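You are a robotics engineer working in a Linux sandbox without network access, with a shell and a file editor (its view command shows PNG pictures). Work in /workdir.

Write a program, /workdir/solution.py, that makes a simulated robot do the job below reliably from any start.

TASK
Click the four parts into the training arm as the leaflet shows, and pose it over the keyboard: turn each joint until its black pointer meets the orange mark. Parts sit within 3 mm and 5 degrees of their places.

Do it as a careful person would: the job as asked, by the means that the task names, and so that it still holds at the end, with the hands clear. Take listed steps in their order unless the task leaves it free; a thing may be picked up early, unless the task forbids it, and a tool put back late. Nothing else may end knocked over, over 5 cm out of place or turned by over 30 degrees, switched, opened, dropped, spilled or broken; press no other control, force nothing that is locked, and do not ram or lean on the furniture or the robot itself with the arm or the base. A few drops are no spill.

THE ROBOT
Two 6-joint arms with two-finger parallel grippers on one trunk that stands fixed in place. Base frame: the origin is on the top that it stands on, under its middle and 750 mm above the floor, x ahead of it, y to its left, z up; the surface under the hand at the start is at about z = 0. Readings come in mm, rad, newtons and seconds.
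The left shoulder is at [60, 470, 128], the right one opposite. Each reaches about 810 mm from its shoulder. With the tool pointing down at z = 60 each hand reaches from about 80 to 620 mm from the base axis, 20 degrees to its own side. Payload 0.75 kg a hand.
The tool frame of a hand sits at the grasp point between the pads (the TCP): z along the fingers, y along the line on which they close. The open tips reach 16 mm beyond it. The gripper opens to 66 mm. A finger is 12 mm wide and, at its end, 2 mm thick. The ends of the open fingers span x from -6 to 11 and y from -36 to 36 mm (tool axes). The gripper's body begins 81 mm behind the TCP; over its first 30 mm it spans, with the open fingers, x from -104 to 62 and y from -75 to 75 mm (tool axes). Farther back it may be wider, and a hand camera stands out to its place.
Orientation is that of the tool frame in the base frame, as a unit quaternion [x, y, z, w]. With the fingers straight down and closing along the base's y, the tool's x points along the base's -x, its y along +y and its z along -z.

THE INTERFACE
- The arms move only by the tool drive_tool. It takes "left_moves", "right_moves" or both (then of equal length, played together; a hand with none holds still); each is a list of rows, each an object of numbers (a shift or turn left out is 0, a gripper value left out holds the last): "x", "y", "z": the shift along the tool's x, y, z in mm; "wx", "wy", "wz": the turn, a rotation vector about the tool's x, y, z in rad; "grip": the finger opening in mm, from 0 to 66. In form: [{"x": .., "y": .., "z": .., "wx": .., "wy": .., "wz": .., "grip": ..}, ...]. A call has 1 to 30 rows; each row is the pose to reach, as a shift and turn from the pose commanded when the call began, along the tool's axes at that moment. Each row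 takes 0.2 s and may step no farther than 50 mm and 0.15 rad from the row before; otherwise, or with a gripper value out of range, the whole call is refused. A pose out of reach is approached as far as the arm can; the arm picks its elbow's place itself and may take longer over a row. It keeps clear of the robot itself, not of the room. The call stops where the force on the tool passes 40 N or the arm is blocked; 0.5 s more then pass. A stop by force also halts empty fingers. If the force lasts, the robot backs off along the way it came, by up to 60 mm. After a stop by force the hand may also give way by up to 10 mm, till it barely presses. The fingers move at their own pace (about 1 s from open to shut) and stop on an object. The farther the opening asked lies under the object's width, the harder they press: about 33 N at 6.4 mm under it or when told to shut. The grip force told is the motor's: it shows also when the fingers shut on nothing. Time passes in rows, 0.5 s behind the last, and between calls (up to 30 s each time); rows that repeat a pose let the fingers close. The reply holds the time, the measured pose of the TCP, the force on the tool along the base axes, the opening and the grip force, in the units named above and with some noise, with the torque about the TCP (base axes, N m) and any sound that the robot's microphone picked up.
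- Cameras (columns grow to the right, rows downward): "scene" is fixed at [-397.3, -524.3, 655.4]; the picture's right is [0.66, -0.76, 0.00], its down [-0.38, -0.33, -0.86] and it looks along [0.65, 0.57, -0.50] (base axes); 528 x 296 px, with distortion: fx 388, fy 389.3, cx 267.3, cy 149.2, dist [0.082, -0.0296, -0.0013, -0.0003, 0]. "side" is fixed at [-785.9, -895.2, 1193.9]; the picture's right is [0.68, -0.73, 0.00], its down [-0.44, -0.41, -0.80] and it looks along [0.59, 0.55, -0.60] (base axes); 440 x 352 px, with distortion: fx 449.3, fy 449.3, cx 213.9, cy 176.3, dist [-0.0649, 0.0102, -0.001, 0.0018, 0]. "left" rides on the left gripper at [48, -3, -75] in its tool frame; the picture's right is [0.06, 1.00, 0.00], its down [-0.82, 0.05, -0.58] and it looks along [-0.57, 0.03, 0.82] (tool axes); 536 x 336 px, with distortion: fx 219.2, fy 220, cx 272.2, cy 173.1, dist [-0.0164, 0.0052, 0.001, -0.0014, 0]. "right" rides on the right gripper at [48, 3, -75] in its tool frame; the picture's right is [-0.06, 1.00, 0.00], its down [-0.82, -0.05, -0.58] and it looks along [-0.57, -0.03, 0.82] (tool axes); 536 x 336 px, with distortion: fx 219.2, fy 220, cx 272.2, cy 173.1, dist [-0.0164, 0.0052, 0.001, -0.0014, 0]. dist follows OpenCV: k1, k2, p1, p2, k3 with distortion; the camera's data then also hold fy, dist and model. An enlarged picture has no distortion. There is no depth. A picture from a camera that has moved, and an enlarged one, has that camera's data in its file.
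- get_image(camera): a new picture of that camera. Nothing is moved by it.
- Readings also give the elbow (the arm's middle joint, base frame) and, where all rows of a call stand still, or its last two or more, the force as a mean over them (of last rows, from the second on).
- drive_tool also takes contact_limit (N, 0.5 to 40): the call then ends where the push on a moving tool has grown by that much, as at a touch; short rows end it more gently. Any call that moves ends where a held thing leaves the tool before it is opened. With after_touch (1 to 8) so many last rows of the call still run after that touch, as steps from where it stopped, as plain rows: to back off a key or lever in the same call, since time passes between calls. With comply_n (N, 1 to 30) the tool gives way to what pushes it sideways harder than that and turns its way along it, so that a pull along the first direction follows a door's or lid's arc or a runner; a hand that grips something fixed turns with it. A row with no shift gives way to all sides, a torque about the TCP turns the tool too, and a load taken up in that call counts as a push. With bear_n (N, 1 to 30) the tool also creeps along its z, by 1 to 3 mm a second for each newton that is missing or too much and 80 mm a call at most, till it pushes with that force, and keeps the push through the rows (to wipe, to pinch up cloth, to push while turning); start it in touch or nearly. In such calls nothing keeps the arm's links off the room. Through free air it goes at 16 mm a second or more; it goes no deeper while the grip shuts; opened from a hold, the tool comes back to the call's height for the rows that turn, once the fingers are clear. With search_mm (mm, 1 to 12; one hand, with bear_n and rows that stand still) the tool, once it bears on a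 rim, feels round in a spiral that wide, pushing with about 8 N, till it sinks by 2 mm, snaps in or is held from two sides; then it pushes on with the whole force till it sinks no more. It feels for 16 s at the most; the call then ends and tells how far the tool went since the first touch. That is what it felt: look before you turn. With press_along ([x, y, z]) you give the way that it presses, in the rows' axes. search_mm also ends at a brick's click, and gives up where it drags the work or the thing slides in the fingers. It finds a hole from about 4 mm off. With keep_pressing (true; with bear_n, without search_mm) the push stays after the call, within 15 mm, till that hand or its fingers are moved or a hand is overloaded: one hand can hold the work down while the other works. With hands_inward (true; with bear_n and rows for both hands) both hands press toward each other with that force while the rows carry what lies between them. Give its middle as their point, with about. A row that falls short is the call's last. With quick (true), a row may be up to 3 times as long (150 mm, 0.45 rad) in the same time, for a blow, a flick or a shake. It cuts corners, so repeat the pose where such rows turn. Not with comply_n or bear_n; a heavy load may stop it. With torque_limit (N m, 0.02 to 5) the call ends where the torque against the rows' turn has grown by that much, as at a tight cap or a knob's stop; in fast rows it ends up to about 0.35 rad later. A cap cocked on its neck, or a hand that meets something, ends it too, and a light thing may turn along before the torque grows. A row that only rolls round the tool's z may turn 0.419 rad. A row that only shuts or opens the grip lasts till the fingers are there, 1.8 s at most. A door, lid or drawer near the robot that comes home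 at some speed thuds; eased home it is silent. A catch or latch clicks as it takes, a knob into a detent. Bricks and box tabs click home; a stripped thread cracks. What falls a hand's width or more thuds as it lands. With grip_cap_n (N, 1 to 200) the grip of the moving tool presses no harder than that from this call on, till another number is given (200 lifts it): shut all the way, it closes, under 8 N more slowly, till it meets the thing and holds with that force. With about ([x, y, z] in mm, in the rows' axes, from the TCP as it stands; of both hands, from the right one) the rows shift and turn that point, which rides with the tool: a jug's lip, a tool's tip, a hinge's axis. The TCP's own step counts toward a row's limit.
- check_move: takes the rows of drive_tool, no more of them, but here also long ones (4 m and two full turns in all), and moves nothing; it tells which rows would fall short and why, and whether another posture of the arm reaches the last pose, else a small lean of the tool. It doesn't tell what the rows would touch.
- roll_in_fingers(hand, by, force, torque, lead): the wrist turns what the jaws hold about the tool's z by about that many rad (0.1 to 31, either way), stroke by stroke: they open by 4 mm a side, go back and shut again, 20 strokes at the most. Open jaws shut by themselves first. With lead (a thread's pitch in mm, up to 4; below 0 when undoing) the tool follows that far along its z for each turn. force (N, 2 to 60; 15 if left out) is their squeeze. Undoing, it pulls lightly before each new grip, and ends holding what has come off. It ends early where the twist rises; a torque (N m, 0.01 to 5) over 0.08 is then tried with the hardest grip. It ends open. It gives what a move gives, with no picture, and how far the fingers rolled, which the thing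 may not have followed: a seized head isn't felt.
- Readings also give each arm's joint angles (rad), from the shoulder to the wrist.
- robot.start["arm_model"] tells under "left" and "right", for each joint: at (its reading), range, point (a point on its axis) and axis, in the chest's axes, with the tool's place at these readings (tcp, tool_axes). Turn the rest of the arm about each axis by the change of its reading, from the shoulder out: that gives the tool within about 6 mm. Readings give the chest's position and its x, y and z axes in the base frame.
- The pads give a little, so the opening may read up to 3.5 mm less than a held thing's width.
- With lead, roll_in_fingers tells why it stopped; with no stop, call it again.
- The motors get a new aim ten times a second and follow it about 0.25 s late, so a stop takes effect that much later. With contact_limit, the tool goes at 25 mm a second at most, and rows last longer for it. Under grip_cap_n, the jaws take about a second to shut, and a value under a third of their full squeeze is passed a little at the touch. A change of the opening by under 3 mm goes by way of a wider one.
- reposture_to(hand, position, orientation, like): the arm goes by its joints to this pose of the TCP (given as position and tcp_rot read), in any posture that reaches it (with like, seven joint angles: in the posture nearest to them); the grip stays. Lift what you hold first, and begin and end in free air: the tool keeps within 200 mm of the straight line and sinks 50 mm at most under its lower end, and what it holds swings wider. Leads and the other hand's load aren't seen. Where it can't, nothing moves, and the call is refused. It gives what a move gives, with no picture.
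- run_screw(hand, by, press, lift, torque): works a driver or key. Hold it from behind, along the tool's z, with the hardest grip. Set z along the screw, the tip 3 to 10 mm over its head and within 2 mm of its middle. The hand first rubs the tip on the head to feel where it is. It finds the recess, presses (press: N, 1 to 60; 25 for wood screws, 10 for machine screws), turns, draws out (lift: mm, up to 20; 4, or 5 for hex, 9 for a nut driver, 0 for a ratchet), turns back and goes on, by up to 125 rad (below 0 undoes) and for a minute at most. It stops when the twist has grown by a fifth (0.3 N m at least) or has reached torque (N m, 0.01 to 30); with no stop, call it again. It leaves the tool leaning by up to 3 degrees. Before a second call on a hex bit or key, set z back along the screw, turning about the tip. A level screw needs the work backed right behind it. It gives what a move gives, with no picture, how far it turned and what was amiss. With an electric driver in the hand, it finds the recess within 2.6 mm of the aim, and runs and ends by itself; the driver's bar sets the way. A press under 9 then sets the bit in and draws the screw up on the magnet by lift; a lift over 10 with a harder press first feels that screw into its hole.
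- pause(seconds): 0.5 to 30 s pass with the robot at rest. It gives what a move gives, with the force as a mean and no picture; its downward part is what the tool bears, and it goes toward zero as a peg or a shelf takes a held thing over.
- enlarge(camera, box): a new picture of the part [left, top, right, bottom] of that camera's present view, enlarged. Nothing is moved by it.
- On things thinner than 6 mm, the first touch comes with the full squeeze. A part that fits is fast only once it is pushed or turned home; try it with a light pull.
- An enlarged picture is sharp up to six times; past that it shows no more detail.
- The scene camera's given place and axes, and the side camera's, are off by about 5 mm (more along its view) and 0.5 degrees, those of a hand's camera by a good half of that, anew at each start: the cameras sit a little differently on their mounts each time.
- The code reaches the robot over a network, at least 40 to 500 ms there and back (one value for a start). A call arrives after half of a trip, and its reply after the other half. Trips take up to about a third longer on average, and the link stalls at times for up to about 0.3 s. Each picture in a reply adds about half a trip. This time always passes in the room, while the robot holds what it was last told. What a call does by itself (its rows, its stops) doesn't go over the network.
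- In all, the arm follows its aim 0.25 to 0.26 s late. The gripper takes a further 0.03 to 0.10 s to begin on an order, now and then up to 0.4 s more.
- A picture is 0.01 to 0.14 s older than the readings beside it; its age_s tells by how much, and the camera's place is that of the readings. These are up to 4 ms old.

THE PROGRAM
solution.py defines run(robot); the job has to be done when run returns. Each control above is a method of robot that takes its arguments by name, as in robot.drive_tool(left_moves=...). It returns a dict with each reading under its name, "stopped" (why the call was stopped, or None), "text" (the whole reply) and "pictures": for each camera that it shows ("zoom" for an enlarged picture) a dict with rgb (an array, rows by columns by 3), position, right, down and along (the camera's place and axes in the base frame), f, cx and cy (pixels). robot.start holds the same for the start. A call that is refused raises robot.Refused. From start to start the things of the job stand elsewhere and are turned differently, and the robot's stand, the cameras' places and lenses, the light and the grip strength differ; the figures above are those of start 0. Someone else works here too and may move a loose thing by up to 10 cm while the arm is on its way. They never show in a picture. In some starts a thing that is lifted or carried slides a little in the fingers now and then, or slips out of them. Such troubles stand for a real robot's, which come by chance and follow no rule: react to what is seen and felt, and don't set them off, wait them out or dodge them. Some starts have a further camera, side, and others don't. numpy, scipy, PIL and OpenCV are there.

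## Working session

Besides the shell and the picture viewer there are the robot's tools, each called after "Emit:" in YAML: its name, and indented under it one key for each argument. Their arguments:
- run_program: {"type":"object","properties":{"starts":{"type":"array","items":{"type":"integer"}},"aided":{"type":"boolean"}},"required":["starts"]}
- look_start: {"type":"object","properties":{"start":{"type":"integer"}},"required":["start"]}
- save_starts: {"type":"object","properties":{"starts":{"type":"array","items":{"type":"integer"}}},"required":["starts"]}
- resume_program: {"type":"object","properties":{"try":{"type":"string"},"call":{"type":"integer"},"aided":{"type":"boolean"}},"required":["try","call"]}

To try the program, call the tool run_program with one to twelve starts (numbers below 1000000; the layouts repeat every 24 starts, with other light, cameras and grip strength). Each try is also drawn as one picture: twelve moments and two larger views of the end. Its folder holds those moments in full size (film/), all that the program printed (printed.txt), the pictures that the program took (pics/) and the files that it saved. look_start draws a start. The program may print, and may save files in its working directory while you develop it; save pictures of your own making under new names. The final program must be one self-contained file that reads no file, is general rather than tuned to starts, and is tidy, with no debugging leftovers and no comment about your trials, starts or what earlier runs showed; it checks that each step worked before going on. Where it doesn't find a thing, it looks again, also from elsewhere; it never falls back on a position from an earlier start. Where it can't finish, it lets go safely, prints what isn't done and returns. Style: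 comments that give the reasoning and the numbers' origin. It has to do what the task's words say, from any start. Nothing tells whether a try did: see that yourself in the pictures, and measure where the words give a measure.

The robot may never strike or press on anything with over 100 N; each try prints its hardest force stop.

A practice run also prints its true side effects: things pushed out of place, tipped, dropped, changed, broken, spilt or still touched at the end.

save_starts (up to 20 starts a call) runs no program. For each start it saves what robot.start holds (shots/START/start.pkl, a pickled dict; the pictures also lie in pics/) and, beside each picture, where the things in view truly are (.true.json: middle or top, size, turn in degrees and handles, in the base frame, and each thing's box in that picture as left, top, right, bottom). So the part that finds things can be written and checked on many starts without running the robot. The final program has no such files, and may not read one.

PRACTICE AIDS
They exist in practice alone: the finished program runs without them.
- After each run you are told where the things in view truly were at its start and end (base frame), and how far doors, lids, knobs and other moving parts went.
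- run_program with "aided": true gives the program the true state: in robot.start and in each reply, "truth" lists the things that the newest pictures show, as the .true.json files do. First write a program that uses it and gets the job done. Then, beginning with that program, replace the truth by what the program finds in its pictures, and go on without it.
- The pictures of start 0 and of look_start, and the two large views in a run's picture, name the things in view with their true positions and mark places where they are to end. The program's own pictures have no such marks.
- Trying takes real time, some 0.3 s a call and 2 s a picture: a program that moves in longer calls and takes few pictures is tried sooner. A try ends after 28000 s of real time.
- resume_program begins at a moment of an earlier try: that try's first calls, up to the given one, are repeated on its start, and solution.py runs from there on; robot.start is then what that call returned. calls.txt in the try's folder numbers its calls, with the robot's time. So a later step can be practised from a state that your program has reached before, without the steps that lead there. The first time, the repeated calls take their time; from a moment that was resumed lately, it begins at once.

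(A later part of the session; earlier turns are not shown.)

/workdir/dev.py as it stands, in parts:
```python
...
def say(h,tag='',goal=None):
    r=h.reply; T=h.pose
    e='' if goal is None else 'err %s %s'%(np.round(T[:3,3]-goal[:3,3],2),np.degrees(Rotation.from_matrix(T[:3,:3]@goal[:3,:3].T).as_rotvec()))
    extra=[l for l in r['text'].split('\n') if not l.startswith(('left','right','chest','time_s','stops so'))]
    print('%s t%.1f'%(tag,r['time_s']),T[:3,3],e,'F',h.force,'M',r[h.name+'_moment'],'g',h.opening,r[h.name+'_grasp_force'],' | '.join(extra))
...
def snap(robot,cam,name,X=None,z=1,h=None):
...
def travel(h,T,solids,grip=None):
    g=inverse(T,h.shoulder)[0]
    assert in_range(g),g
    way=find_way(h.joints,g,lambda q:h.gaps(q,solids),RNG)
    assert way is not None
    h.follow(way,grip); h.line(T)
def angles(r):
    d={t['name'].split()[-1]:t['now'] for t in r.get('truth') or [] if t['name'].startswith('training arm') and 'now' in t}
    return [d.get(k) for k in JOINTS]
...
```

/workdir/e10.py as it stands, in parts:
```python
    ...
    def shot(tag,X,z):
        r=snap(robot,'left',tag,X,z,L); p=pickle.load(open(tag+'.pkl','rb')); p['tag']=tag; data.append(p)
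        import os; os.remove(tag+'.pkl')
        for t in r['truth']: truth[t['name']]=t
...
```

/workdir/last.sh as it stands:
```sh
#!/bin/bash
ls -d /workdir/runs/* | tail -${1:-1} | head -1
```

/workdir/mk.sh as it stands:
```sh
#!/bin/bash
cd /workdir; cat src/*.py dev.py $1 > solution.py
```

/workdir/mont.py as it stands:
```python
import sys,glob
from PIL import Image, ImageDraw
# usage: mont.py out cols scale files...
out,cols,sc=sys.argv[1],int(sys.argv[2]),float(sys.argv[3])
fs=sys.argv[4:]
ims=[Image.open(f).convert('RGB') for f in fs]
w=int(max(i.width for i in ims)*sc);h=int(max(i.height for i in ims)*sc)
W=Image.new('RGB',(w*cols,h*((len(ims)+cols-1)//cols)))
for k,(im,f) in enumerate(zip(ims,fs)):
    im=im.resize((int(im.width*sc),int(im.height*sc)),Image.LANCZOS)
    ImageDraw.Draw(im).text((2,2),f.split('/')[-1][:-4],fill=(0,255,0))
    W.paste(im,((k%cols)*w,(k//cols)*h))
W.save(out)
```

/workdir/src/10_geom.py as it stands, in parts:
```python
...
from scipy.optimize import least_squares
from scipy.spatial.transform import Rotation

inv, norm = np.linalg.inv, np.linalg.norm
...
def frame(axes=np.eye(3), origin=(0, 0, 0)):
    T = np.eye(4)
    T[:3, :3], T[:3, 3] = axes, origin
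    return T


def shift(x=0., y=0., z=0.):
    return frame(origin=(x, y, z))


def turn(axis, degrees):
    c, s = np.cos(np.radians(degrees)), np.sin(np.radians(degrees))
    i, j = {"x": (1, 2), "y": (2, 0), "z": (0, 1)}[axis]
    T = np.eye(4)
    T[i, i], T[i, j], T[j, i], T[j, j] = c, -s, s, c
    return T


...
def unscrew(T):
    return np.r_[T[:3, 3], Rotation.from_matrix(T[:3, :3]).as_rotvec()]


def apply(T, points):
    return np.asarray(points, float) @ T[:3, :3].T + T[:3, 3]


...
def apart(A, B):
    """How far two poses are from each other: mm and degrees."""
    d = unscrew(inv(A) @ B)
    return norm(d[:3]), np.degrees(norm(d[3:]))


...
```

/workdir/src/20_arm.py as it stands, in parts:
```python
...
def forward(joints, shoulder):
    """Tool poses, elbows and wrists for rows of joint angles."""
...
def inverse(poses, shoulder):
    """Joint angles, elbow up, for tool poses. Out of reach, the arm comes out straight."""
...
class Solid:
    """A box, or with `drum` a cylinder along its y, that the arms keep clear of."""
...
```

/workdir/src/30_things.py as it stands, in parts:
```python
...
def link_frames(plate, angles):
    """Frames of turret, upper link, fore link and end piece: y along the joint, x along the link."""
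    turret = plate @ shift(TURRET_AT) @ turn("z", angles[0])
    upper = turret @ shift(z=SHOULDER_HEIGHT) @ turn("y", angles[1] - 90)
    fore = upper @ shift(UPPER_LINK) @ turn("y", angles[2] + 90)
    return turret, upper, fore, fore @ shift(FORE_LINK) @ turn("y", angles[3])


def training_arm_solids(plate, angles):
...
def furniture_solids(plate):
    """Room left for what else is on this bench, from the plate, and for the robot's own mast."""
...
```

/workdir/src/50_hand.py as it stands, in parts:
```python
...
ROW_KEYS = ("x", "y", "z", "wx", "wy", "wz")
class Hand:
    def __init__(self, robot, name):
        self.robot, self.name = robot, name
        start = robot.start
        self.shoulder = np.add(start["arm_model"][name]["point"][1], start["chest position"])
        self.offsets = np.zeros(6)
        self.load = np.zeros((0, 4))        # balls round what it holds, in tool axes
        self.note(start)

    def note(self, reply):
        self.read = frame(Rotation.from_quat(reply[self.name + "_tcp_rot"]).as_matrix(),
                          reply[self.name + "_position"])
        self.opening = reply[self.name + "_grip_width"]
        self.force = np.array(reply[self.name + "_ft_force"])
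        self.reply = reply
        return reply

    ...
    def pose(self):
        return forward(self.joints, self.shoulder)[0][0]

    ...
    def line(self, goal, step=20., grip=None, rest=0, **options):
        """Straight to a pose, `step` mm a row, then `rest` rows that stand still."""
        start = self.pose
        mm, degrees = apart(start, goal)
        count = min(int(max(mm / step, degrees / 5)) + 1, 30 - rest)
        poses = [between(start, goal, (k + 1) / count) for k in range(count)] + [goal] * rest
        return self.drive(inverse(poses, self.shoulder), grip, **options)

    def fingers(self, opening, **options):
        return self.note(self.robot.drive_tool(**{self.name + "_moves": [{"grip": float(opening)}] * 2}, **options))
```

View /workdir/v/a.png

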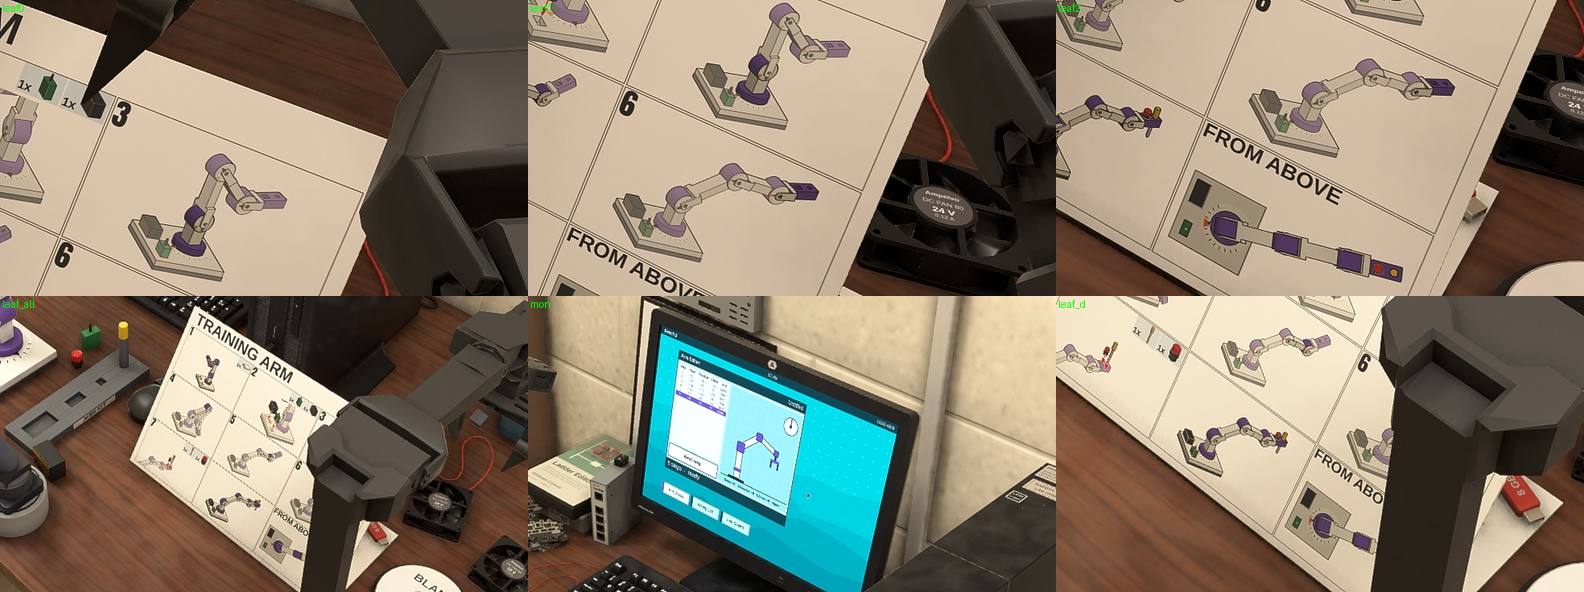

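```bash
cd /workdir && cut -c1-150 runs/016_start0/calls.txt | tail -60; grep . runs/016_start0/printed.txt | tail -22 | cut -c1-200; cat e7.py e8.py | head -60
```

```text
65 84.8 s drive_tool
66 86.0 s drive_tool
67 87.2 s drive_tool
68 88.5 s drive_tool
69 89.7 s drive_tool
70 90.9 s drive_tool
71 92.1 s drive_tool
72 93.3 s drive_tool
73 94.5 s drive_tool
74 94.8 s get_image
75 95.3 s get_image
76 96.4 s drive_tool
77 98.4 s drive_tool
78 99.8 s drive_tool
79 102.7 s drive_tool
80 103.7 s drive_tool
81 104.0 s enlarge
82 105.6 s drive_tool
83 106.7 s drive_tool
84 108.7 s drive_tool
85 109.0 s get_image
86 110.3 s drive_tool
87 111.5 s drive_tool
88 112.7 s drive_tool
89 113.9 s drive_tool
90 115.1 s drive_tool
91 116.3 s drive_tool
92 117.5 s drive_tool
93 118.7 s drive_tool
94 119.8 s drive_tool
95 121.0 s drive_tool
96 121.3 s get_image
97 121.7 s get_image
98 122.8 s drive_tool
99 125.3 s drive_tool
100 126.8 s drive_tool
101 131.2 s drive_tool
102 135.1 s drive_tool
103 136.0 s drive_tool
104 136.3 s enlarge
105 137.9 s drive_tool
106 138.9 s drive_tool
107 140.8 s drive_tool
108 141.1 s get_image
109 142.5 s drive_tool
110 143.7 s drive_tool
111 144.9 s drive_tool
112 146.1 s drive_tool
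113 147.3 s drive_tool
114 148.5 s drive_tool
115 149.8 s drive_tool
116 151.0 s drive_tool
117 152.2 s drive_tool
118 152.6 s get_image
119 152.9 s get_image
120 154.2 s drive_tool
121 155.9 s drive_tool
122 157.3 s drive_tool
123 157.6 s get_image
124 158.0 s enlarge
-30 [None, None, -26.9, -45.3] t116.3 [397.1 265.2  97.9] err [-4.3  0.4 -5.5] [-0.3  0.7 -0.2] F [ 2.8 -2.1 -1.2] M [-0.11, -0.02, 0.1] g 40.1 32.9 
-35 [None, None, -30.7, -45.2] t117.5 [400.9 266.5 106.1] err [-5.3  0.4 -6.5] [-0.1  1.   0.1] F [ 2.8 -1.  -3. ] M [-0.2, 0.16, 0.01] g 40.1 33.5 heard: click
-40 [None, None, -34.3, -45.3] t118.7 [404.5 266.9 114.4] err [-5.7 -0.2 -7.8] [-0.2  1.3 -0. ] F [ 1.9 -1.6 -3.1] M [-0.36, -0.14, -0.08] g 40.1 33.1 
-45 [None, None, -39.7, -45.1] t119.8 [408.1 269.  124.9] err [-5.3  1.1 -7.2] [-0.1  1.   0.1] F [ 4.2 -3.3 -2.5] M [0.41, 0.18, 0.33] g 40.1 32.9 
-50 [None, None, -44.9, -45.0] t121.0 [411.3 269.8 135.6] err [-4.3  1.3 -6.7] [-0.1  1.   0.1] F [ 2.4 -1.6 -2.3] M [0.0, 0.03, -0.06] g 40.1 33.6 heard: click
relax [None, None, -44.9, -45.0] t122.8 [411.1 271.3 134.3]  F [ 5.3 -2.6 -0.9] M [0.51, 0.03, 0.34] g 40.1 33.1 
open [None, None, -44.9, -45.0] t125.3 [411.  271.9 134.4]  F [-1.9  1.3 -0.1] M [-0.05, -0.04, 0.0] g 66.1 0.2 
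away [None, 59.6, -44.9, -45.0] t126.8 [394.3 270.5 174.7]  F [ 0.   0.1 -2.4] M [0.01, -0.08, 0.03] g 66.1 0.0 
gripped t140.8 [476.1 285.7 166.9] err [-0.5  1.8 -2.7] [0.3 0.5 0.2] F [ 1.7 -0.2 -0.1] M [0.16, -0.04, 0.05] g 27.1 32.9 
[None, None, -45.0, -45.0]
-40 [None, None, -45.0, -45.0] t142.5 [476.1 285.  166.7] err [-3.4  0.4  2.9] [0.2 0.4 0.2] F [-0.4 -0.6  1.8] M [0.44, 0.19, -0.02] g 26.6 33.0 
-35 [None, None, -45.0, -45.0] t143.7 [476.9 284.3 164.8] err [-5.  -0.9  7.1] [-0.   0.2  0.1] F [-2.6 -1.5  1. ] M [0.46, 0.21, 0.06] g 26.6 33.3 
-30 [None, None, -45.0, -44.9] t144.9 [478.1 283.  160.3] err [-5.7 -2.8  8.8] [-0.3  0.3 -0.3] F [-5.4  0.2  1.7] M [0.43, 0.25, -0.04] g 26.6 32.5 
-25 [None, None, -45.0, -44.8] t146.1 [479.5 282.2 153.9] err [-5.6 -3.8  8.8] [-0.4  0.1 -0.5] F [-4.9  0.5  2.1] M [0.2, 0.2, -0.08] g 26.4 32.7 
-20 [None, None, -44.9, -44.8] t147.3 [480.9 281.9 147.4] err [-5.  -4.4  8.8] [-0.5 -0.  -0.6] F [-1.6 -1.3  2.4] M [0.28, 0.26, 0.02] g 26.4 32.6 
-15 [None, None, -44.9, -44.8] t148.5 [481.1 282.3 141.3] err [-5.  -4.   9.3] [-0.6 -0.2 -0.5] F [-2.5 -1.4  1.7] M [0.23, 0.19, 0.03] g 26.4 33.0 
-10 [None, None, -44.9, -44.8] t149.8 [481.6 283.  134.3] err [-4.2 -3.2  8.8] [-0.6 -0.2 -0.4] F [-2.  -0.5  2.9] M [0.26, 0.23, 0.02] g 26.4 32.5 
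-5 [None, None, -44.9, -44.8] t151.0 [482.2 283.  128. ] err [-2.8 -3.1  9. ] [-0.4 -0.3 -0.5] F [-1.9 -0.5  1.9] M [0.25, 0.19, -0.01] g 26.4 32.8 
0 [None, None, -44.9, -44.8] t152.2 [482.5 284.2 122. ] err [-1.  -1.5  9.4] [-0.4 -0.4 -0.3] F [-0.8 -0.3  2.4] M [0.27, 0.18, 0.06] g 26.7 32.9 
relax [None, None, -44.8, -44.8] t154.2 [482.5 284.5 121.6]  F [ 3.8 -1.7 -0.3] M [-0.04, -0.11, 0.02] g 26.7 33.2 
open [None, None, -44.8, -44.8] t155.9 [481.5 285.3 121.8]  F [ 1.2 -0.3 -0.3] M [-0.01, -0.03, 0.01] g 65.3 0.0 
away [None, None, -44.8, -44.8] t157.3 [480.  286.  165.3]  F [ 1.4 -0.7 -0.7] M [0.03, -0.02, 0.0] g 65.3 0.2 
def angles(r):
    d={t['name'].split()[-1]:t['now'] for t in r.get('truth') or [] if t['name'].startswith('training arm') and 'now' in t}
    return [d.get(k) for k in JOINTS]
def run(robot):
    L=Hand(robot,'left')
    L.offsets=np.radians([0.38,0.06,0.65,-0.46,0.5,-0.41])
    W=shift(170-.18,210+1.84,0)
    F=link_frames(W,[15,60,-45,-45])
    say(L,'start')
    T=frame(F[0][:3,:3],apply(F[3],[72,0,10]))@turn('y',180)@turn('z',180)@shift(z=-16)
    L.line(shift(z=25)@T); L.fingers(0); L.line(shift(z=10)@T)
    for k in range(16):
        L.line(shift(z=-6)@L.pose)
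        say(L,str(angles(robot.get_image(camera='scene'))))
        if k in (4,9,15): snap(robot,'scene','b%d'%k,apply(W,[200,50,130]),3)
    print('\n'*3000)
def run(robot):
    L,R=Hand(robot,'left'),Hand(robot,'right')
    W=shift(170,210,0)
    sol=training_arm_solids(W,[90,0,45,-45])+furniture_solids(W)+[Solid('rack',shift(207,50),(-125,-35,0),(125,35,20)),Solid('sty',shift(307,53),(-8,-8,0),(8,8,106))]
    rng=np.random.default_rng(1)
    band=np.array([4,8,9,4,2,2])*1e-3
    log=[]
    for name,T0 in (('far',pointing((470,285,190),195,10)),):
        travel(L,T0,sol)
        for mode in ('plain','kick','kick3'):
          for trial in range(8):
            G=shift(*rng.normal(size=3)*1.5)@T0; errs=[]
            for it in range(4):
                q=L.joints
                if mode=='plain': L.line(G,rest=2)
                else:
                    goal=G.copy()
                    if mode=='kick3': goal[:3,:3]=L.pose[:3,:3]
                    e=inverse(goal,L.shoulder)[0]-q
                    k=band*np.clip(e/.001,-1,1)
                    L.drive([q+e+k]*4+[q+e])
                    log.append((mode,e,L.joints-q))
                errs.append('%s%.1f'%(L.pose[:3,3]-G[:3,3],apart(L.pose,G)[1]))
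            print(mode,*errs)
    for m,e,d in log: print(m,e*1000,(e-d)*1000*np.sign(e))
    print('\n'*3000)
```

```bash
cd /workdir && cat > e11.py <<'EOF'
def run(robot):
    L=Hand(robot,'left')
    L.offsets=np.radians([0.38,0.06,0.65,-0.46,0.5,-0.41])
    W=shift(170-.18,210+1.84,0)
    other=furniture_solids(W)+[Solid('rack',shift(207,50),(-125,-35,0),(125,35,20)),Solid('sty',shift(307,53),(-8,-8,0),(8,8,106))]
    a=np.array([15,59.6,-44.9,-45.])
    pitch=lambda a,link:[0,a[1],a[1]+a[2],a[1]+a[2]+a[3]][link]
    for j,goal,link,at,lean,flip,follow in ((3,-15,3,75,-30,1,1),):
        A=a.copy()
        def grip(a):
            F=link_frames(W,a)
            return frame(F[0][:3,:3],apply(F[link],[at,0,0]))@turn('y',180+lean+follow*(pitch(a,link)-pitch(A,link)))@turn('z',180*flip)
        sol=training_arm_solids(W,a)+other
        travel(L,grip(a)@shift(z=-50),sol,grip=50)
        snap(robot,'left','g%d%d'%(j,goal),None,1.5,L)
        L.line(grip(a)); L.line(grip(a)); L.fingers(0); say(L,'gripped',grip(a))
        print(angles(robot.get_image(camera='scene')))
        n=int(abs(goal-a[j])/5+.5); prev=grip(a); T0=L.pose
        for k in range(n+3):
            b=A.copy(); b[j]=A[j]+np.sign(goal-A[j])*5*(k+1)
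            T=grip(b)
            r=L.note(robot.drive_tool(left_moves=[dict(zip(ROW_KEYS,map(float,unscrew(inv(prev)@T))))]*2)); prev=T
            t=angles(r); say(L,'%.0f %s turned %.1f'%(b[j],t,apart(T0,L.pose)[1]),T)
            if apart(T0,L.pose)[1]>28: break
        print(angles(robot.get_image(camera='side')),angles(robot.get_image(camera='scene')))
        L.fingers(50); say(L,'open %s'%angles(L.reply))
        L.line(L.pose@shift(z=-50)); say(L,'away %s'%angles(L.reply))
    snap(robot,'left','top',None,2,L)
    snap(robot,'scene','end',apply(W,[200,50,130]),3)
    print('\n'*3000)
EOF
./mk.sh e11.py
```

```text
(no output)
```

Emit:
resume_program:
  try: "016_start0"
  call: 100
  aided: true

```text
start 0: the program ran to its end; ended at 155 s after 23 calls; force stops 0; side effects: none; picture: runs/021_start0/film.png
truly, at the start (base frame, mm): battery pack middle [152.0, -51.0, 18.0], turned -7.0 degrees; radio receiver middle [282.0, 144.0, 25.0], turned 177.0 degrees; signal lamp middle [366.0, 90.0, 16.0], turned 40.0 degrees; stylus middle [307.0, 53.0, 63.0], turned 2.0 degrees; usb stick middle [372.0, -192.0, 154.0], turned -177.0 degrees; training arm elbow middle [192.0, 274.0, 166.0], turned to 45.0 degrees (shut -75.0, open 45.0); training arm wrist middle [192.0, 348.0, 145.0], turned to -45.0 degrees (shut -75.0, open 75.0); training arm shoulder middle [192.0, 210.0, 196.0], turned to 0.0 degrees (shut -30.0, open 75.0); left mouse button middle [322.0, -44.0, 23.0], slid to -0.0 (shut 0.0, open 1.0); scroll wheel middle [325.0, -59.0, 22.0], turned to -0.0 degrees (shut 0.0, open 360.0); right mouse button middle [318.0, -73.0, 23.0], slid to -0.0 (shut 0.0, open 1.0); disc tray middle [451.0, -214.0, 262.0], slid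 to 0.0 (shut 0.0, open 130.0); mouse middle [295.0, -55.0, 18.0], turned -98.0 degrees; keypad point key middle [469.0, 21.0, 20.0], slid to -0.0 (shut 0.0, open 4.0); keypad enter key middle [479.0, 2.0, 21.0], slid to -0.0 (shut 0.0, open 4.0); keypad zero key middle [468.0, 49.0, 20.0], slid to -0.0 (shut 0.0, open 4.0)
truly, at the end (base frame, mm): battery pack middle [152.0, -51.0, 18.0], turned -7.0 degrees; radio receiver middle [282.0, 144.0, 25.0], turned 177.0 degrees; signal lamp middle [366.0, 90.0, 16.0], turned 40.0 degrees; stylus middle [307.0, 53.0, 63.0], turned 2.0 degrees; training arm wrist middle [463.0, 285.0, 133.0], turned to -21.5 degrees (shut -75.0, open 75.0); training arm elbow middle [385.0, 263.0, 137.0], turned to -44.0 degrees (shut -75.0, open 45.0); letter h key middle [501.0, 283.0, 23.0], slid to -0.0 (shut 0.0, open 4.0); letter g key middle [500.0, 302.0, 23.0], slid to -0.0 (shut 0.0, open 4.0); letter y key middle [520.0, 289.0, 24.0], slid to -0.0 (shut 0.0, open 4.0); letter b key middle [481.0, 292.0, 22.0], slid to -0.0 (shut 0.0, open 4.0); letter t key middle [519.0, 308.0, 24.0], slid to -0.0 (shut 0.0, open 4.0); letter n key middle [482.0, 273.0, 22.0], slid to -0.0 (shut 0.0, open 4.0); letter j key middle [501.0, 264.0, 23.0], slid to -0.0 (shut 0.0, open 4.0); letter u key middle [520.0, 270.0, 24.0], slid to -0.0 (shut 0.0, open 4.0); letter v key middle [481.0, 311.0, 22.0], slid to -0.0 (shut 0.0, open 4.0); letter f key middle [500.0, 321.0, 23.0], slid to -0.0 (shut 0.0, open 4.0)
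truly, parts that move: training arm elbow turns from -75 (shut) to 45 (open) degrees: 45 at the start, -44.7 to 45 on the way, -44 at the end; training arm wrist turns from -75 (shut) to 75 (open) degrees: -45 at the start, -45.3 to -21.5 on the way, -21.5 at the end; training arm shoulder turns from -30 (shut) to 75 (open) degrees: 0 at the start, -0.9 to 60.2 on the way, 59.6 at the end; left mouse button slides from 0 (shut) to 1 (open) mm: -0 at the start, -0 to -0 on the way, -0 at the end; scroll wheel turns from 0 (shut) to 360 (open) degrees: -0 at the start, -0 to -0 on the way, -0 at the end; right mouse button slides from 0 (shut) to 1 (open) mm: -0 at the start, -0 to -0 on the way, -0 at the end; disc tray slides from 0 (shut) to 130 (open) mm: 0 at the start, 0 to 0 on the way, 0 at the end; keypad point key slides from 0 (shut) to 4 (open) mm: -0 at the start, -0 to -0 on the way, -0 at the end
```

```bash
cd /workdir && grep . $(./last.sh)/printed.txt | cut -c1-220; D=$(./last.sh); python mont.py v/a.png 3 1 $D/g*.png $D/top.png $D/end.png
```

```text
gripped t141.6 [475.9 288.3 171.2] err [ 1.1  0.6 -2. ] [-0.1 -0.1 -0. ] F [ 1.7 -1.4  1.9] M [0.41, 0.16, 0.25] g 27.1 32.9 
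[None, None, -44.7, -44.9]
-40 [None, None, -44.2, -44.1] turned 5.1 t143.2 [477.4 290.  165.4] err [-0.3  1.5 -2. ] [ 0.1  0.1 -0.1] F [-2.8  1.4 -0.6] M [0.05, -0.22, -0.06] g 27.1 32.9 
-35 [None, None, -44.1, -39.7] turned 10.3 t144.4 [480.4 290.  158.2] err [ 0.2  0.9 -3.1] [ 0.   0.2 -0.3] F [-3.2  1.   0.6] M [0.17, -0.1, 0.0] g 27.2 33.2 
-30 [None, None, -44.0, -35.3] turned 15.2 t145.8 [482.6 290.7 152.3] err [ 0.5  1.  -2.8] [ 0.2  0.2 -0. ] F [-2.  -0.3 -0.9] M [0.08, -0.15, 0.03] g 27.2 33.0 
-25 [None, None, -44.1, -30.6] turned 20.0 t146.9 [484.3 291.5 146.1] err [ 0.8  1.5 -2.6] [ 0.2 -0.1 -0.1] F [-1.1  2.7  0. ] M [-0.13, -0.15, -0.08] g 27.2 32.5 heard: click
-20 [None, None, -44.0, -26.6] turned 24.8 t148.1 [485.4 292.2 140.6] err [ 1.   2.  -1.6] [ 0.3 -0.2 -0.1] F [-1.6  1.3  0.5] M [0.11, -0.22, 0.0] g 27.2 32.9 
-15 [None, None, -44.0, -21.6] turned 30.1 t149.3 [486.4 292.7 133.6] err [ 1.7  2.3 -2.1] [0.2 0.  0.1] F [-2.5  0.8 -0.5] M [0.26, -0.06, 0.08] g 27.2 33.3 
[None, None, -44.0, -21.6] [None, None, -44.0, -21.6]
open [None, None, -44.0, -21.5] t151.8 [486.  292.1 133.2]  F [-3.8  1.2 -0.6] M [0.01, -0.07, 0.0] g 50.2 0.0 
away [None, None, -44.0, -21.5] t153.1 [487.2 291.9 175.7]  F [-1.9  0.7 -0.6] M [0.01, -0.01, 0.03] g 50.2 0.1 
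```

```bash
cd /workdir && python mont.py v/a.png 3 1.0 runs/021_start0/g3-15.png runs/021_start0/top.png runs/021_start0/end.png runs/020_start0/p{6,7}.png runs/020_start0/f45.png runs/020_start9/p{0,4,6}.png
```

```text
(no output)
```

View /workdir/v/a.png

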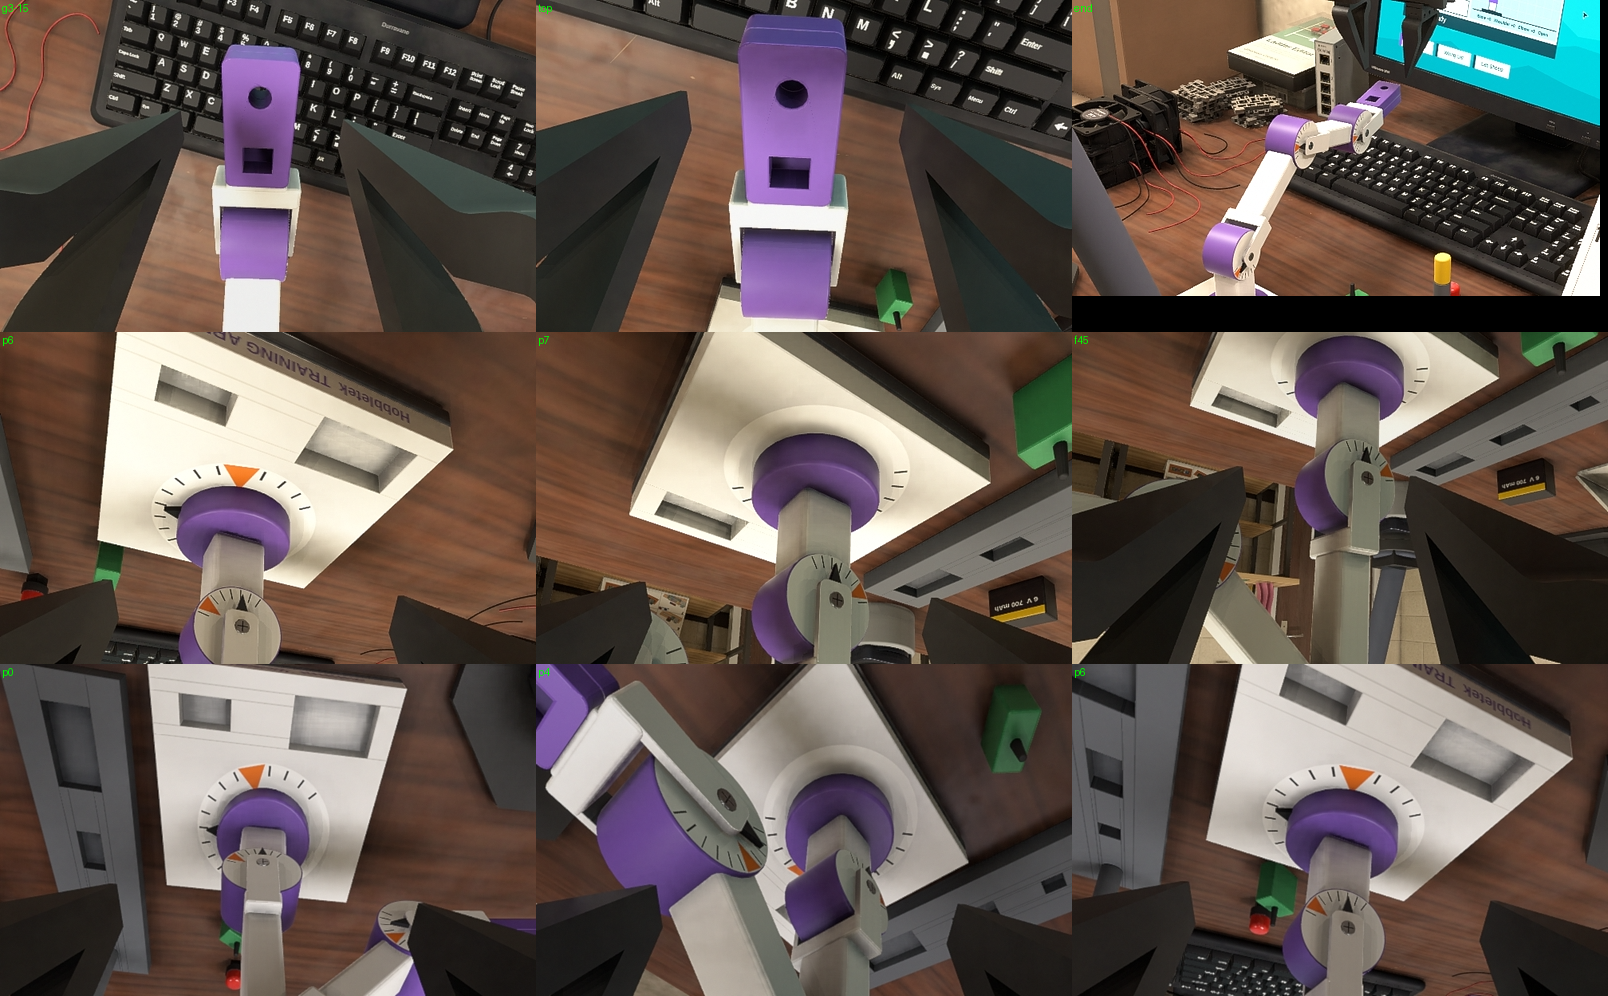

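```bash
cd /workdir && sed -i 's/^from scipy.spatial.transform import Rotation/from scipy.spatial import ConvexHull\nfrom scipy.spatial.transform import Rotation/' src/10_geom.py && cat > src/25_vision.py <<'EOF'


# ---------------------------------------------------------------------------------------------
# Seeing. A thing is a list of convex shapes; its pose is found by laying their outlines on the
# edges in one picture or several.
# ---------------------------------------------------------------------------------------------

def ramp(value, zero, one):
    return np.clip((value - zero) / (one - zero), 0, 1)


def likeness(rgb, colour):
    """How much pixels look like a colour of the kit, 0 to 1. Log ratios of the channels stay the
    same in light and shade: (red, blue) against green is about (.35, -.2) for the desk, (1.5, 0)
    for red, (.7, -1) for orange, (.2, -1.4) for yellow, (-.8, -.7) for green, (.4, .65) for purple."""
    log = np.log(rgb + 10.)
    red, blue = log[..., 0] - log[..., 1], log[..., 2] - log[..., 1]
    if colour == "red":
        return ramp(red, .75, 1.1)
    if colour == "orange":
        return ramp(red, .4, .55) * ramp(blue, -.45, -.7)
    if colour == "yellow":
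        return ramp(blue, -.65, -.95) * ramp(red, .55, .42)
    if colour == "green":
        return ramp(red, -.2, -.45) * ramp(blue, -.1, -.25)
    if colour == "purple":
        return ramp(blue, .12, .35) * ramp(red, -.05, .1)
    plain = ramp(red, .3, .15) * ramp(red, -.3, -.15) * ramp(blue, .3, .15) * ramp(blue, -.7, -.45)
    if colour == "white":
        return plain * ramp(rgb[..., 1], 40, 255)
    if colour == "black":
        return plain * ramp(rgb[..., 1], 170, 10)
    return plain


def block(low, high, bevel=0.):
    """The corners of a box, with rounded edges if there is a bevel."""
    corners = np.array(np.meshgrid(*zip(np.add(low, bevel), np.subtract(high, bevel)))).reshape(3, -1).T
    if not bevel:
        return corners
    outward = np.array(np.meshgrid((0, 1), (0, 1), (0, 1))).reshape(3, -1).T[1:]
    outward = outward / norm(outward, axis=1, keepdims=True)
    return np.vstack([c + bevel * outward * np.sign(c - corners.mean(axis=0)) for c in corners])


def lathe(*rings):
    """Points of a round body about z, from pairs of radius and height."""
    a = np.linspace(0, 2 * np.pi, 36, endpoint=False)
    return np.vstack([np.c_[r * np.cos(a), r * np.sin(a), np.full(36, z)] for r, z in rings])


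class Shape:
    """The hull of some points. Its outline is sought where it has a colour: that colour lies
    inside the outline, or round it for a `hole`. A flat shape hides nothing."""

    def __init__(self, points, colour=None, hole=False):
        self.points, self.colour, self.hole = np.array(points, float), colour, hole
        self.planes = None
        if np.linalg.matrix_rank(self.points - self.points[0], 1e-3) == 3:
            self.planes = np.unique(ConvexHull(self.points).equations.round(5), axis=0)

    def hides(self, eye, points):
        if self.planes is None:
            return np.zeros(len(points), bool)
        outside = points @ self.planes[:, :3].T + self.planes[:, 3] + .25   # what lies on it shows
        rate = (eye - points) @ self.planes[:, :3].T + 1e-9
        cross = -outside / rate
        return np.where(rate < 0, cross, 0).max(axis=1) < np.where(rate > 0, cross, 1).min(axis=1)


class Picture:
    """An enlarged picture of a hand's camera, with the readings that belong to it."""

    def __init__(self, shot, hand):
        self.rgb = cv2.GaussianBlur(shot["rgb"].astype(np.float32), (0, 0), .7)
        self.f, self.centre = shot["f"], np.array([shot["cx"], shot["cy"]])
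        self.size = np.array(self.rgb.shape[1::-1])
        self.hand, self.readings, self.opening = hand, hand.joints - hand.offsets, hand.opening

    @property
    def tool(self):
        return forward(self.readings + self.hand.offsets, self.hand.shoulder)[0][0]

    @property
    def camera(self):
        return self.tool @ self.hand.mount

    def project(self, points):
        """Pixels of points in the camera's frame."""
        return self.centre + self.f * points[..., :2] / np.maximum(points[..., 2:], 1)

    def shows(self, pixels, border=4):
        return np.all((pixels > border) & (pixels < self.size - 1 - border), axis=-1)

    def sample(self, pixels):
        """Colours at a table of pixels."""
        u, v = np.float32(pixels).transpose(2, 0, 1)
        return cv2.remap(self.rgb, u, v, cv2.INTER_LINEAR, borderMode=cv2.BORDER_REPLICATE)

    def spot(self, pixel, height):
        """The point at a height over the desk that a pixel shows."""
        camera = self.camera
        ray = camera[:3, :3] @ np.r_[(pixel - self.centre) / self.f, 1]
        return camera[:3, 3] + ray * (height - camera[2, 3]) / min(ray[2], -1e-3)

    def outline(self, shape, pose, step=4.):
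        """Points along a shape's outline, in its own frame, and the way out in the picture."""
        seen = apply(pose, shape.points)
        if seen[:, 2].min() < 5:
            return np.zeros((0, 3)), np.zeros((0, 2))
        pixels = self.project(seen)
        a = cv2.convexHull(np.float32(pixels), returnPoints=False).ravel()
        b = np.roll(a, -1)
        side = pixels[b] - pixels[a]
        length = norm(side, axis=1) + 1e-9
        ends = np.cumsum(length)
        way = np.arange(step / 2, ends[-1], step)
        k = np.searchsorted(ends, way)
        back = ((ends[k] - way) / length[k])[:, None]
        out = side[k, ::-1] * [1, -1] / length[k, None]
        return back * shape.points[a[k]] + (1 - back) * shape.points[b[k]], -out if shape.hole else out

    def visible(self, points, things, but=None):
        """Which points (camera's frame) show, among things given as pairs of shapes and pose."""
        shown = self.shows(self.project(points))
        for shapes, pose in things:
            back = inv(pose)
            for shape in shapes:
                if shape is not but and shown.any():
                    shown[shown] = ~shape.hides(back[:3, 3], apply(back, points[shown]))
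        return shown

    def edges(self, pixels, out, colour, reach):
        """For each pixel, how far along `out` the colour ends, and how clear that edge is."""
        steps = np.arange(-reach - 4, reach + 4.1, .5)
        rgb = self.sample(pixels[:, None] + steps[:, None] * out[:, None])
        like, root = likeness(rgb, colour), np.sqrt(rgb)
        slope = norm(root[:, 6:-10] - root[:, 10:-6], axis=2)
        score = np.sqrt(np.maximum(like[:, 3:-13] - like[:, 13:-3], 0)) * slope / (slope + 1.5)
        rows = np.arange(len(pixels))[:, None]
        best = np.argmax(score * np.exp(-.3 * (steps[8:-8] / reach) ** 2), axis=1)[:, None]
        # The edge lies where the two colours are mixed half and half.
        near = rgb[rows, best + np.arange(2, 15)]
        jump = near[:, :2].mean(axis=1) - near[:, -2:].mean(axis=1)
        fall = np.maximum(np.einsum("nsc,nc->ns", near[:, :-1] - near[:, 1:], jump), 0) ** 2 + 1e-9
        fine = fall @ np.arange(-2.75, 2.8, .5) / fall.sum(axis=1)
        return steps[8 + best[:, 0]] + fine, ramp(score[rows, best][:, 0], .05, .3)


def fit(scene, start, spread, reaches=(12, 6, 3, 2), centre=None):
    """The numbers for which scene(numbers), a list of pictures with their things (shapes, and pose
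    in the camera's frame), matches best. `spread` says how far they may lie from `centre` (the
    start, if there is none). Gives the numbers and the share of the outlines that was found."""
    x, spread = np.array(start, float), np.array(spread, float)
    centre = x.copy() if centre is None else np.array(centre, float)
    share = 0.
    for reach in reaches:
        found = []
        for i, (picture, things) in enumerate(scene(x)):
            for j, (shapes, pose) in enumerate(things):
                for shape in (shape for shape in shapes if shape.colour):
                    points, out = picture.outline(shape, pose)
                    shown = picture.visible(apply(pose, points), things, shape)
                    if shown.any():
                        points, out = points[shown], out[shown]
                        pixels = picture.project(apply(pose, points))
                        way, clear = picture.edges(pixels, out, shape.colour, reach)
                        found.append((i, j, points, out, pixels + way[:, None] * out, clear))
        if not found:
            return x, 0.

        def misses(x):
            views = scene(x)
            return np.concatenate([np.sum((views[i][0].project(apply(views[i][1][j][1], points)) - edge) * out, axis=1)
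                                   for i, j, points, out, edge, _ in found])

        clear = np.concatenate([f[-1] for f in found])
        miss, scale = misses(x), max(reach / 4, .6)
        slopes = np.array([misses(x + d) - miss for d in np.diag(spread * 1e-3)]).T * 1e3
        step = np.zeros(len(x))
        for sweep in range(6):
            # Neighbouring edge points err together, so ten of them count as one of half a pixel.
            weight = clear / (1 + ((miss + slopes @ step) / (scale * (1 + 4 * .4 ** sweep))) ** 2) / (7 * scale ** 2)
            step = -np.linalg.solve(slopes.T * weight @ slopes + np.eye(len(x)),
                                    slopes.T @ (weight * miss) + (x - centre) / spread)
        x = x + step * spread
        share = np.mean(clear * (np.abs(misses(x)) < 1.5))
    return x, share
EOF
cat > vl.py <<'EOF'
"offline helpers for the vision code"
import glob,pickle,sys
from PIL import Image
exec(''.join(open(f).read() for f in sorted(glob.glob('/workdir/src/*.py'))))
np.set_printoptions(precision=2,suppress=True,linewidth=170)
def ld(f): return pickle.load(open(f,'rb'))
NOM=frame(np.array([[0.06,1,0],[-0.82,0.05,-0.58],[-0.57,0.03,0.82]]).T,(48,-3,-75))
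class FH:
    def __init__(s,mount,shoulder=(60,470,128.)): s.offsets=np.zeros(6); s.mount=mount.copy(); s.nominal=mount.copy(); s.shoulder=np.array(shoulder,float); s.pictures=[]
def pic(p,h):
    h.joints=inverse(p['read'],h.shoulder)[0]+h.offsets; h.opening=p['opening']
    P=Picture(p,h); P.raw=p['rgb']; P.tag=p.get('tag'); P.truth=p.get('truth'); return P
def dataset(run):
    D=ld('/workdir/runs/%s/data.pkl'%run); s=D['start']
    M=D['mount']; u,_,vt=np.linalg.svd(M[:3,:3]); M[:3,:3]=u@vt
    h=FH(M,np.add(s['arm_model']['left']['point'][1],s['chest position']))
    return D,h,{p['tag']:pic(p,h) for p in D['data']}
def draw(P,things,sc=2,edges=0,crop=None):
    im=cv2.resize(P.raw,None,fx=sc,fy=sc,interpolation=cv2.INTER_CUBIC)
    for shapes,pose in things:
        for s in shapes:
            X,out=P.outline(s,pose)
            if not len(X): continue
            ok=P.visible(apply(pose,X),things,s); px=P.project(apply(pose,X))[ok]; out=out[ok]
            for u in px: cv2.circle(im,tuple(int(k) for k in np.round(((u+.5)*sc-.5)*16)),12,(0,255,255) if s.colour else (0,120,255),-1,cv2.LINE_AA,4)
            if edges and s.colour and len(px):
                w,c=P.edges(px,out,s.colour,edges)
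                for u,cc in zip(px+w[:,None]*out,c):
                    if cc>.3: cv2.circle(im,tuple(int(k) for k in np.round(((u+.5)*sc-.5)*16)),8,(255,0,0),-1,cv2.LINE_AA,4)
    if crop is not None:
        u,v,w,hh=[int(k*sc) for k in crop]; im=np.pad(im,((hh,hh),(w,w),(0,0)))[v+hh//2:v+hh//2+hh,u+w//2:u+w//2+w]
    return im
def sheet(ims,cols,f='/workdir/v/a.png',sc=1):
    h=max(i.shape[0] for i in ims); w=max(i.shape[1] for i in ims)
    W=np.zeros((h*((len(ims)+cols-1)//cols),w*cols,3),np.uint8)
    for k,i in enumerate(ims): W[k//cols*h:k//cols*h+i.shape[0],k%cols*w:k%cols*w+i.shape[1]]=i
    if sc!=1: W=cv2.resize(W,None,fx=sc,fy=sc,interpolation=cv2.INTER_AREA)
    Image.fromarray(W).save(f)
def fitdims(scene,x,spread,reaches=(4,3,2,2,2),verbose=True):
    "like fit, but the shapes may change with the numbers (same count and order of points)"
    x=np.array(x,float); c=x.copy(); spread=np.array(spread,float)
    for reach in reaches:
        found=[]
        for i,(P,things) in enumerate(scene(x)):
            for j,(shapes,pose) in enumerate(things):
                for k,s in enumerate(shapes):
                    if not s.colour: continue
                    X,out=P.outline(s,pose)
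                    if not len(X): continue
                    keep=s.points; n=len(keep)
                    pix=P.project(apply(pose,keep)); a=cv2.convexHull(np.float32(pix),returnPoints=False).ravel(); b=np.roll(a,-1)
                    L=norm(pix[b]-pix[a],axis=1)+1e-9; e=np.cumsum(L); way=np.arange(2,e[-1],4.); kk=np.searchsorted(e,way); back=((e[kk]-way)/L[kk])[:,None]
                    ok=P.visible(apply(pose,X),things,s)
                    if not ok.any(): continue
                    px=P.project(apply(pose,X[ok])); w,cl=P.edges(px,out[ok],s.colour,reach)
                    found.append((i,j,k,a[kk][ok],b[kk][ok],back[ok],out[ok],px+w[:,None]*out[ok],cl))
        def misses(x):
            V=scene(x); r=[]
            for i,j,k,a,b,t,out,edge,cl in found:
                sh,pose=V[i][1][j]; p=sh[k].points
                r.append(((V[i][0].project(apply(pose,t*p[a]+(1-t)*p[b]))-edge)*out).sum(1))
            return np.concatenate(r)
        cl=np.concatenate([f[-1] for f in found]); m=misses(x); scale=max(reach/4,.6)
        J=np.array([misses(x+d)-m for d in np.diag(spread*1e-3)]).T*1e3; st=np.zeros(len(x))
        for sw in range(6):
            w=cl/(1+((m+J@st)/(scale*(1+4*.4**sw)))**2)/(7*scale**2); H=J.T*w@J+np.eye(len(x))
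            st=-np.linalg.solve(H,J.T@(w*m)+(x-c)/spread)
        x=x+st*spread; m=misses(x)
    if verbose: print('share %.2f median %.2f'%(np.mean(cl*(abs(m)<1.5)),np.median(abs(m[cl>.5]))))
    return x,np.sqrt(np.diag(inv(H)))*spread
EOF
cat > b1.py <<'EOF'
from vl import *
D,h,P=dataset('020_start0')
h.offsets=np.radians([0.38,0.06,0.65,-0.46,0.5,-0.41])
def fingers(o,p,colour='black'):
    x0,x1,th,g0,g1,gt=p; L=40
    return [Shape([(x,s*(o/2+y),z) for z,xs,ys in ((16,(x0,x1),(0,th)),(16-L,(x0-g0*L,x1+g1*L),(0,th+gt*L))) for x in xs for y in ys],colour) for s in (-1,1)]
p=[-6,6,2,.35,.35,.47]
ims=[]
for t in ('f20','f45','f66','p0'):
    ims.append(draw(P[t],[(fingers(P[t].opening,p),inv(h.mount))],1.5))
sheet(ims,2)
EOF
python b1.py
```

```text
(no output)
```

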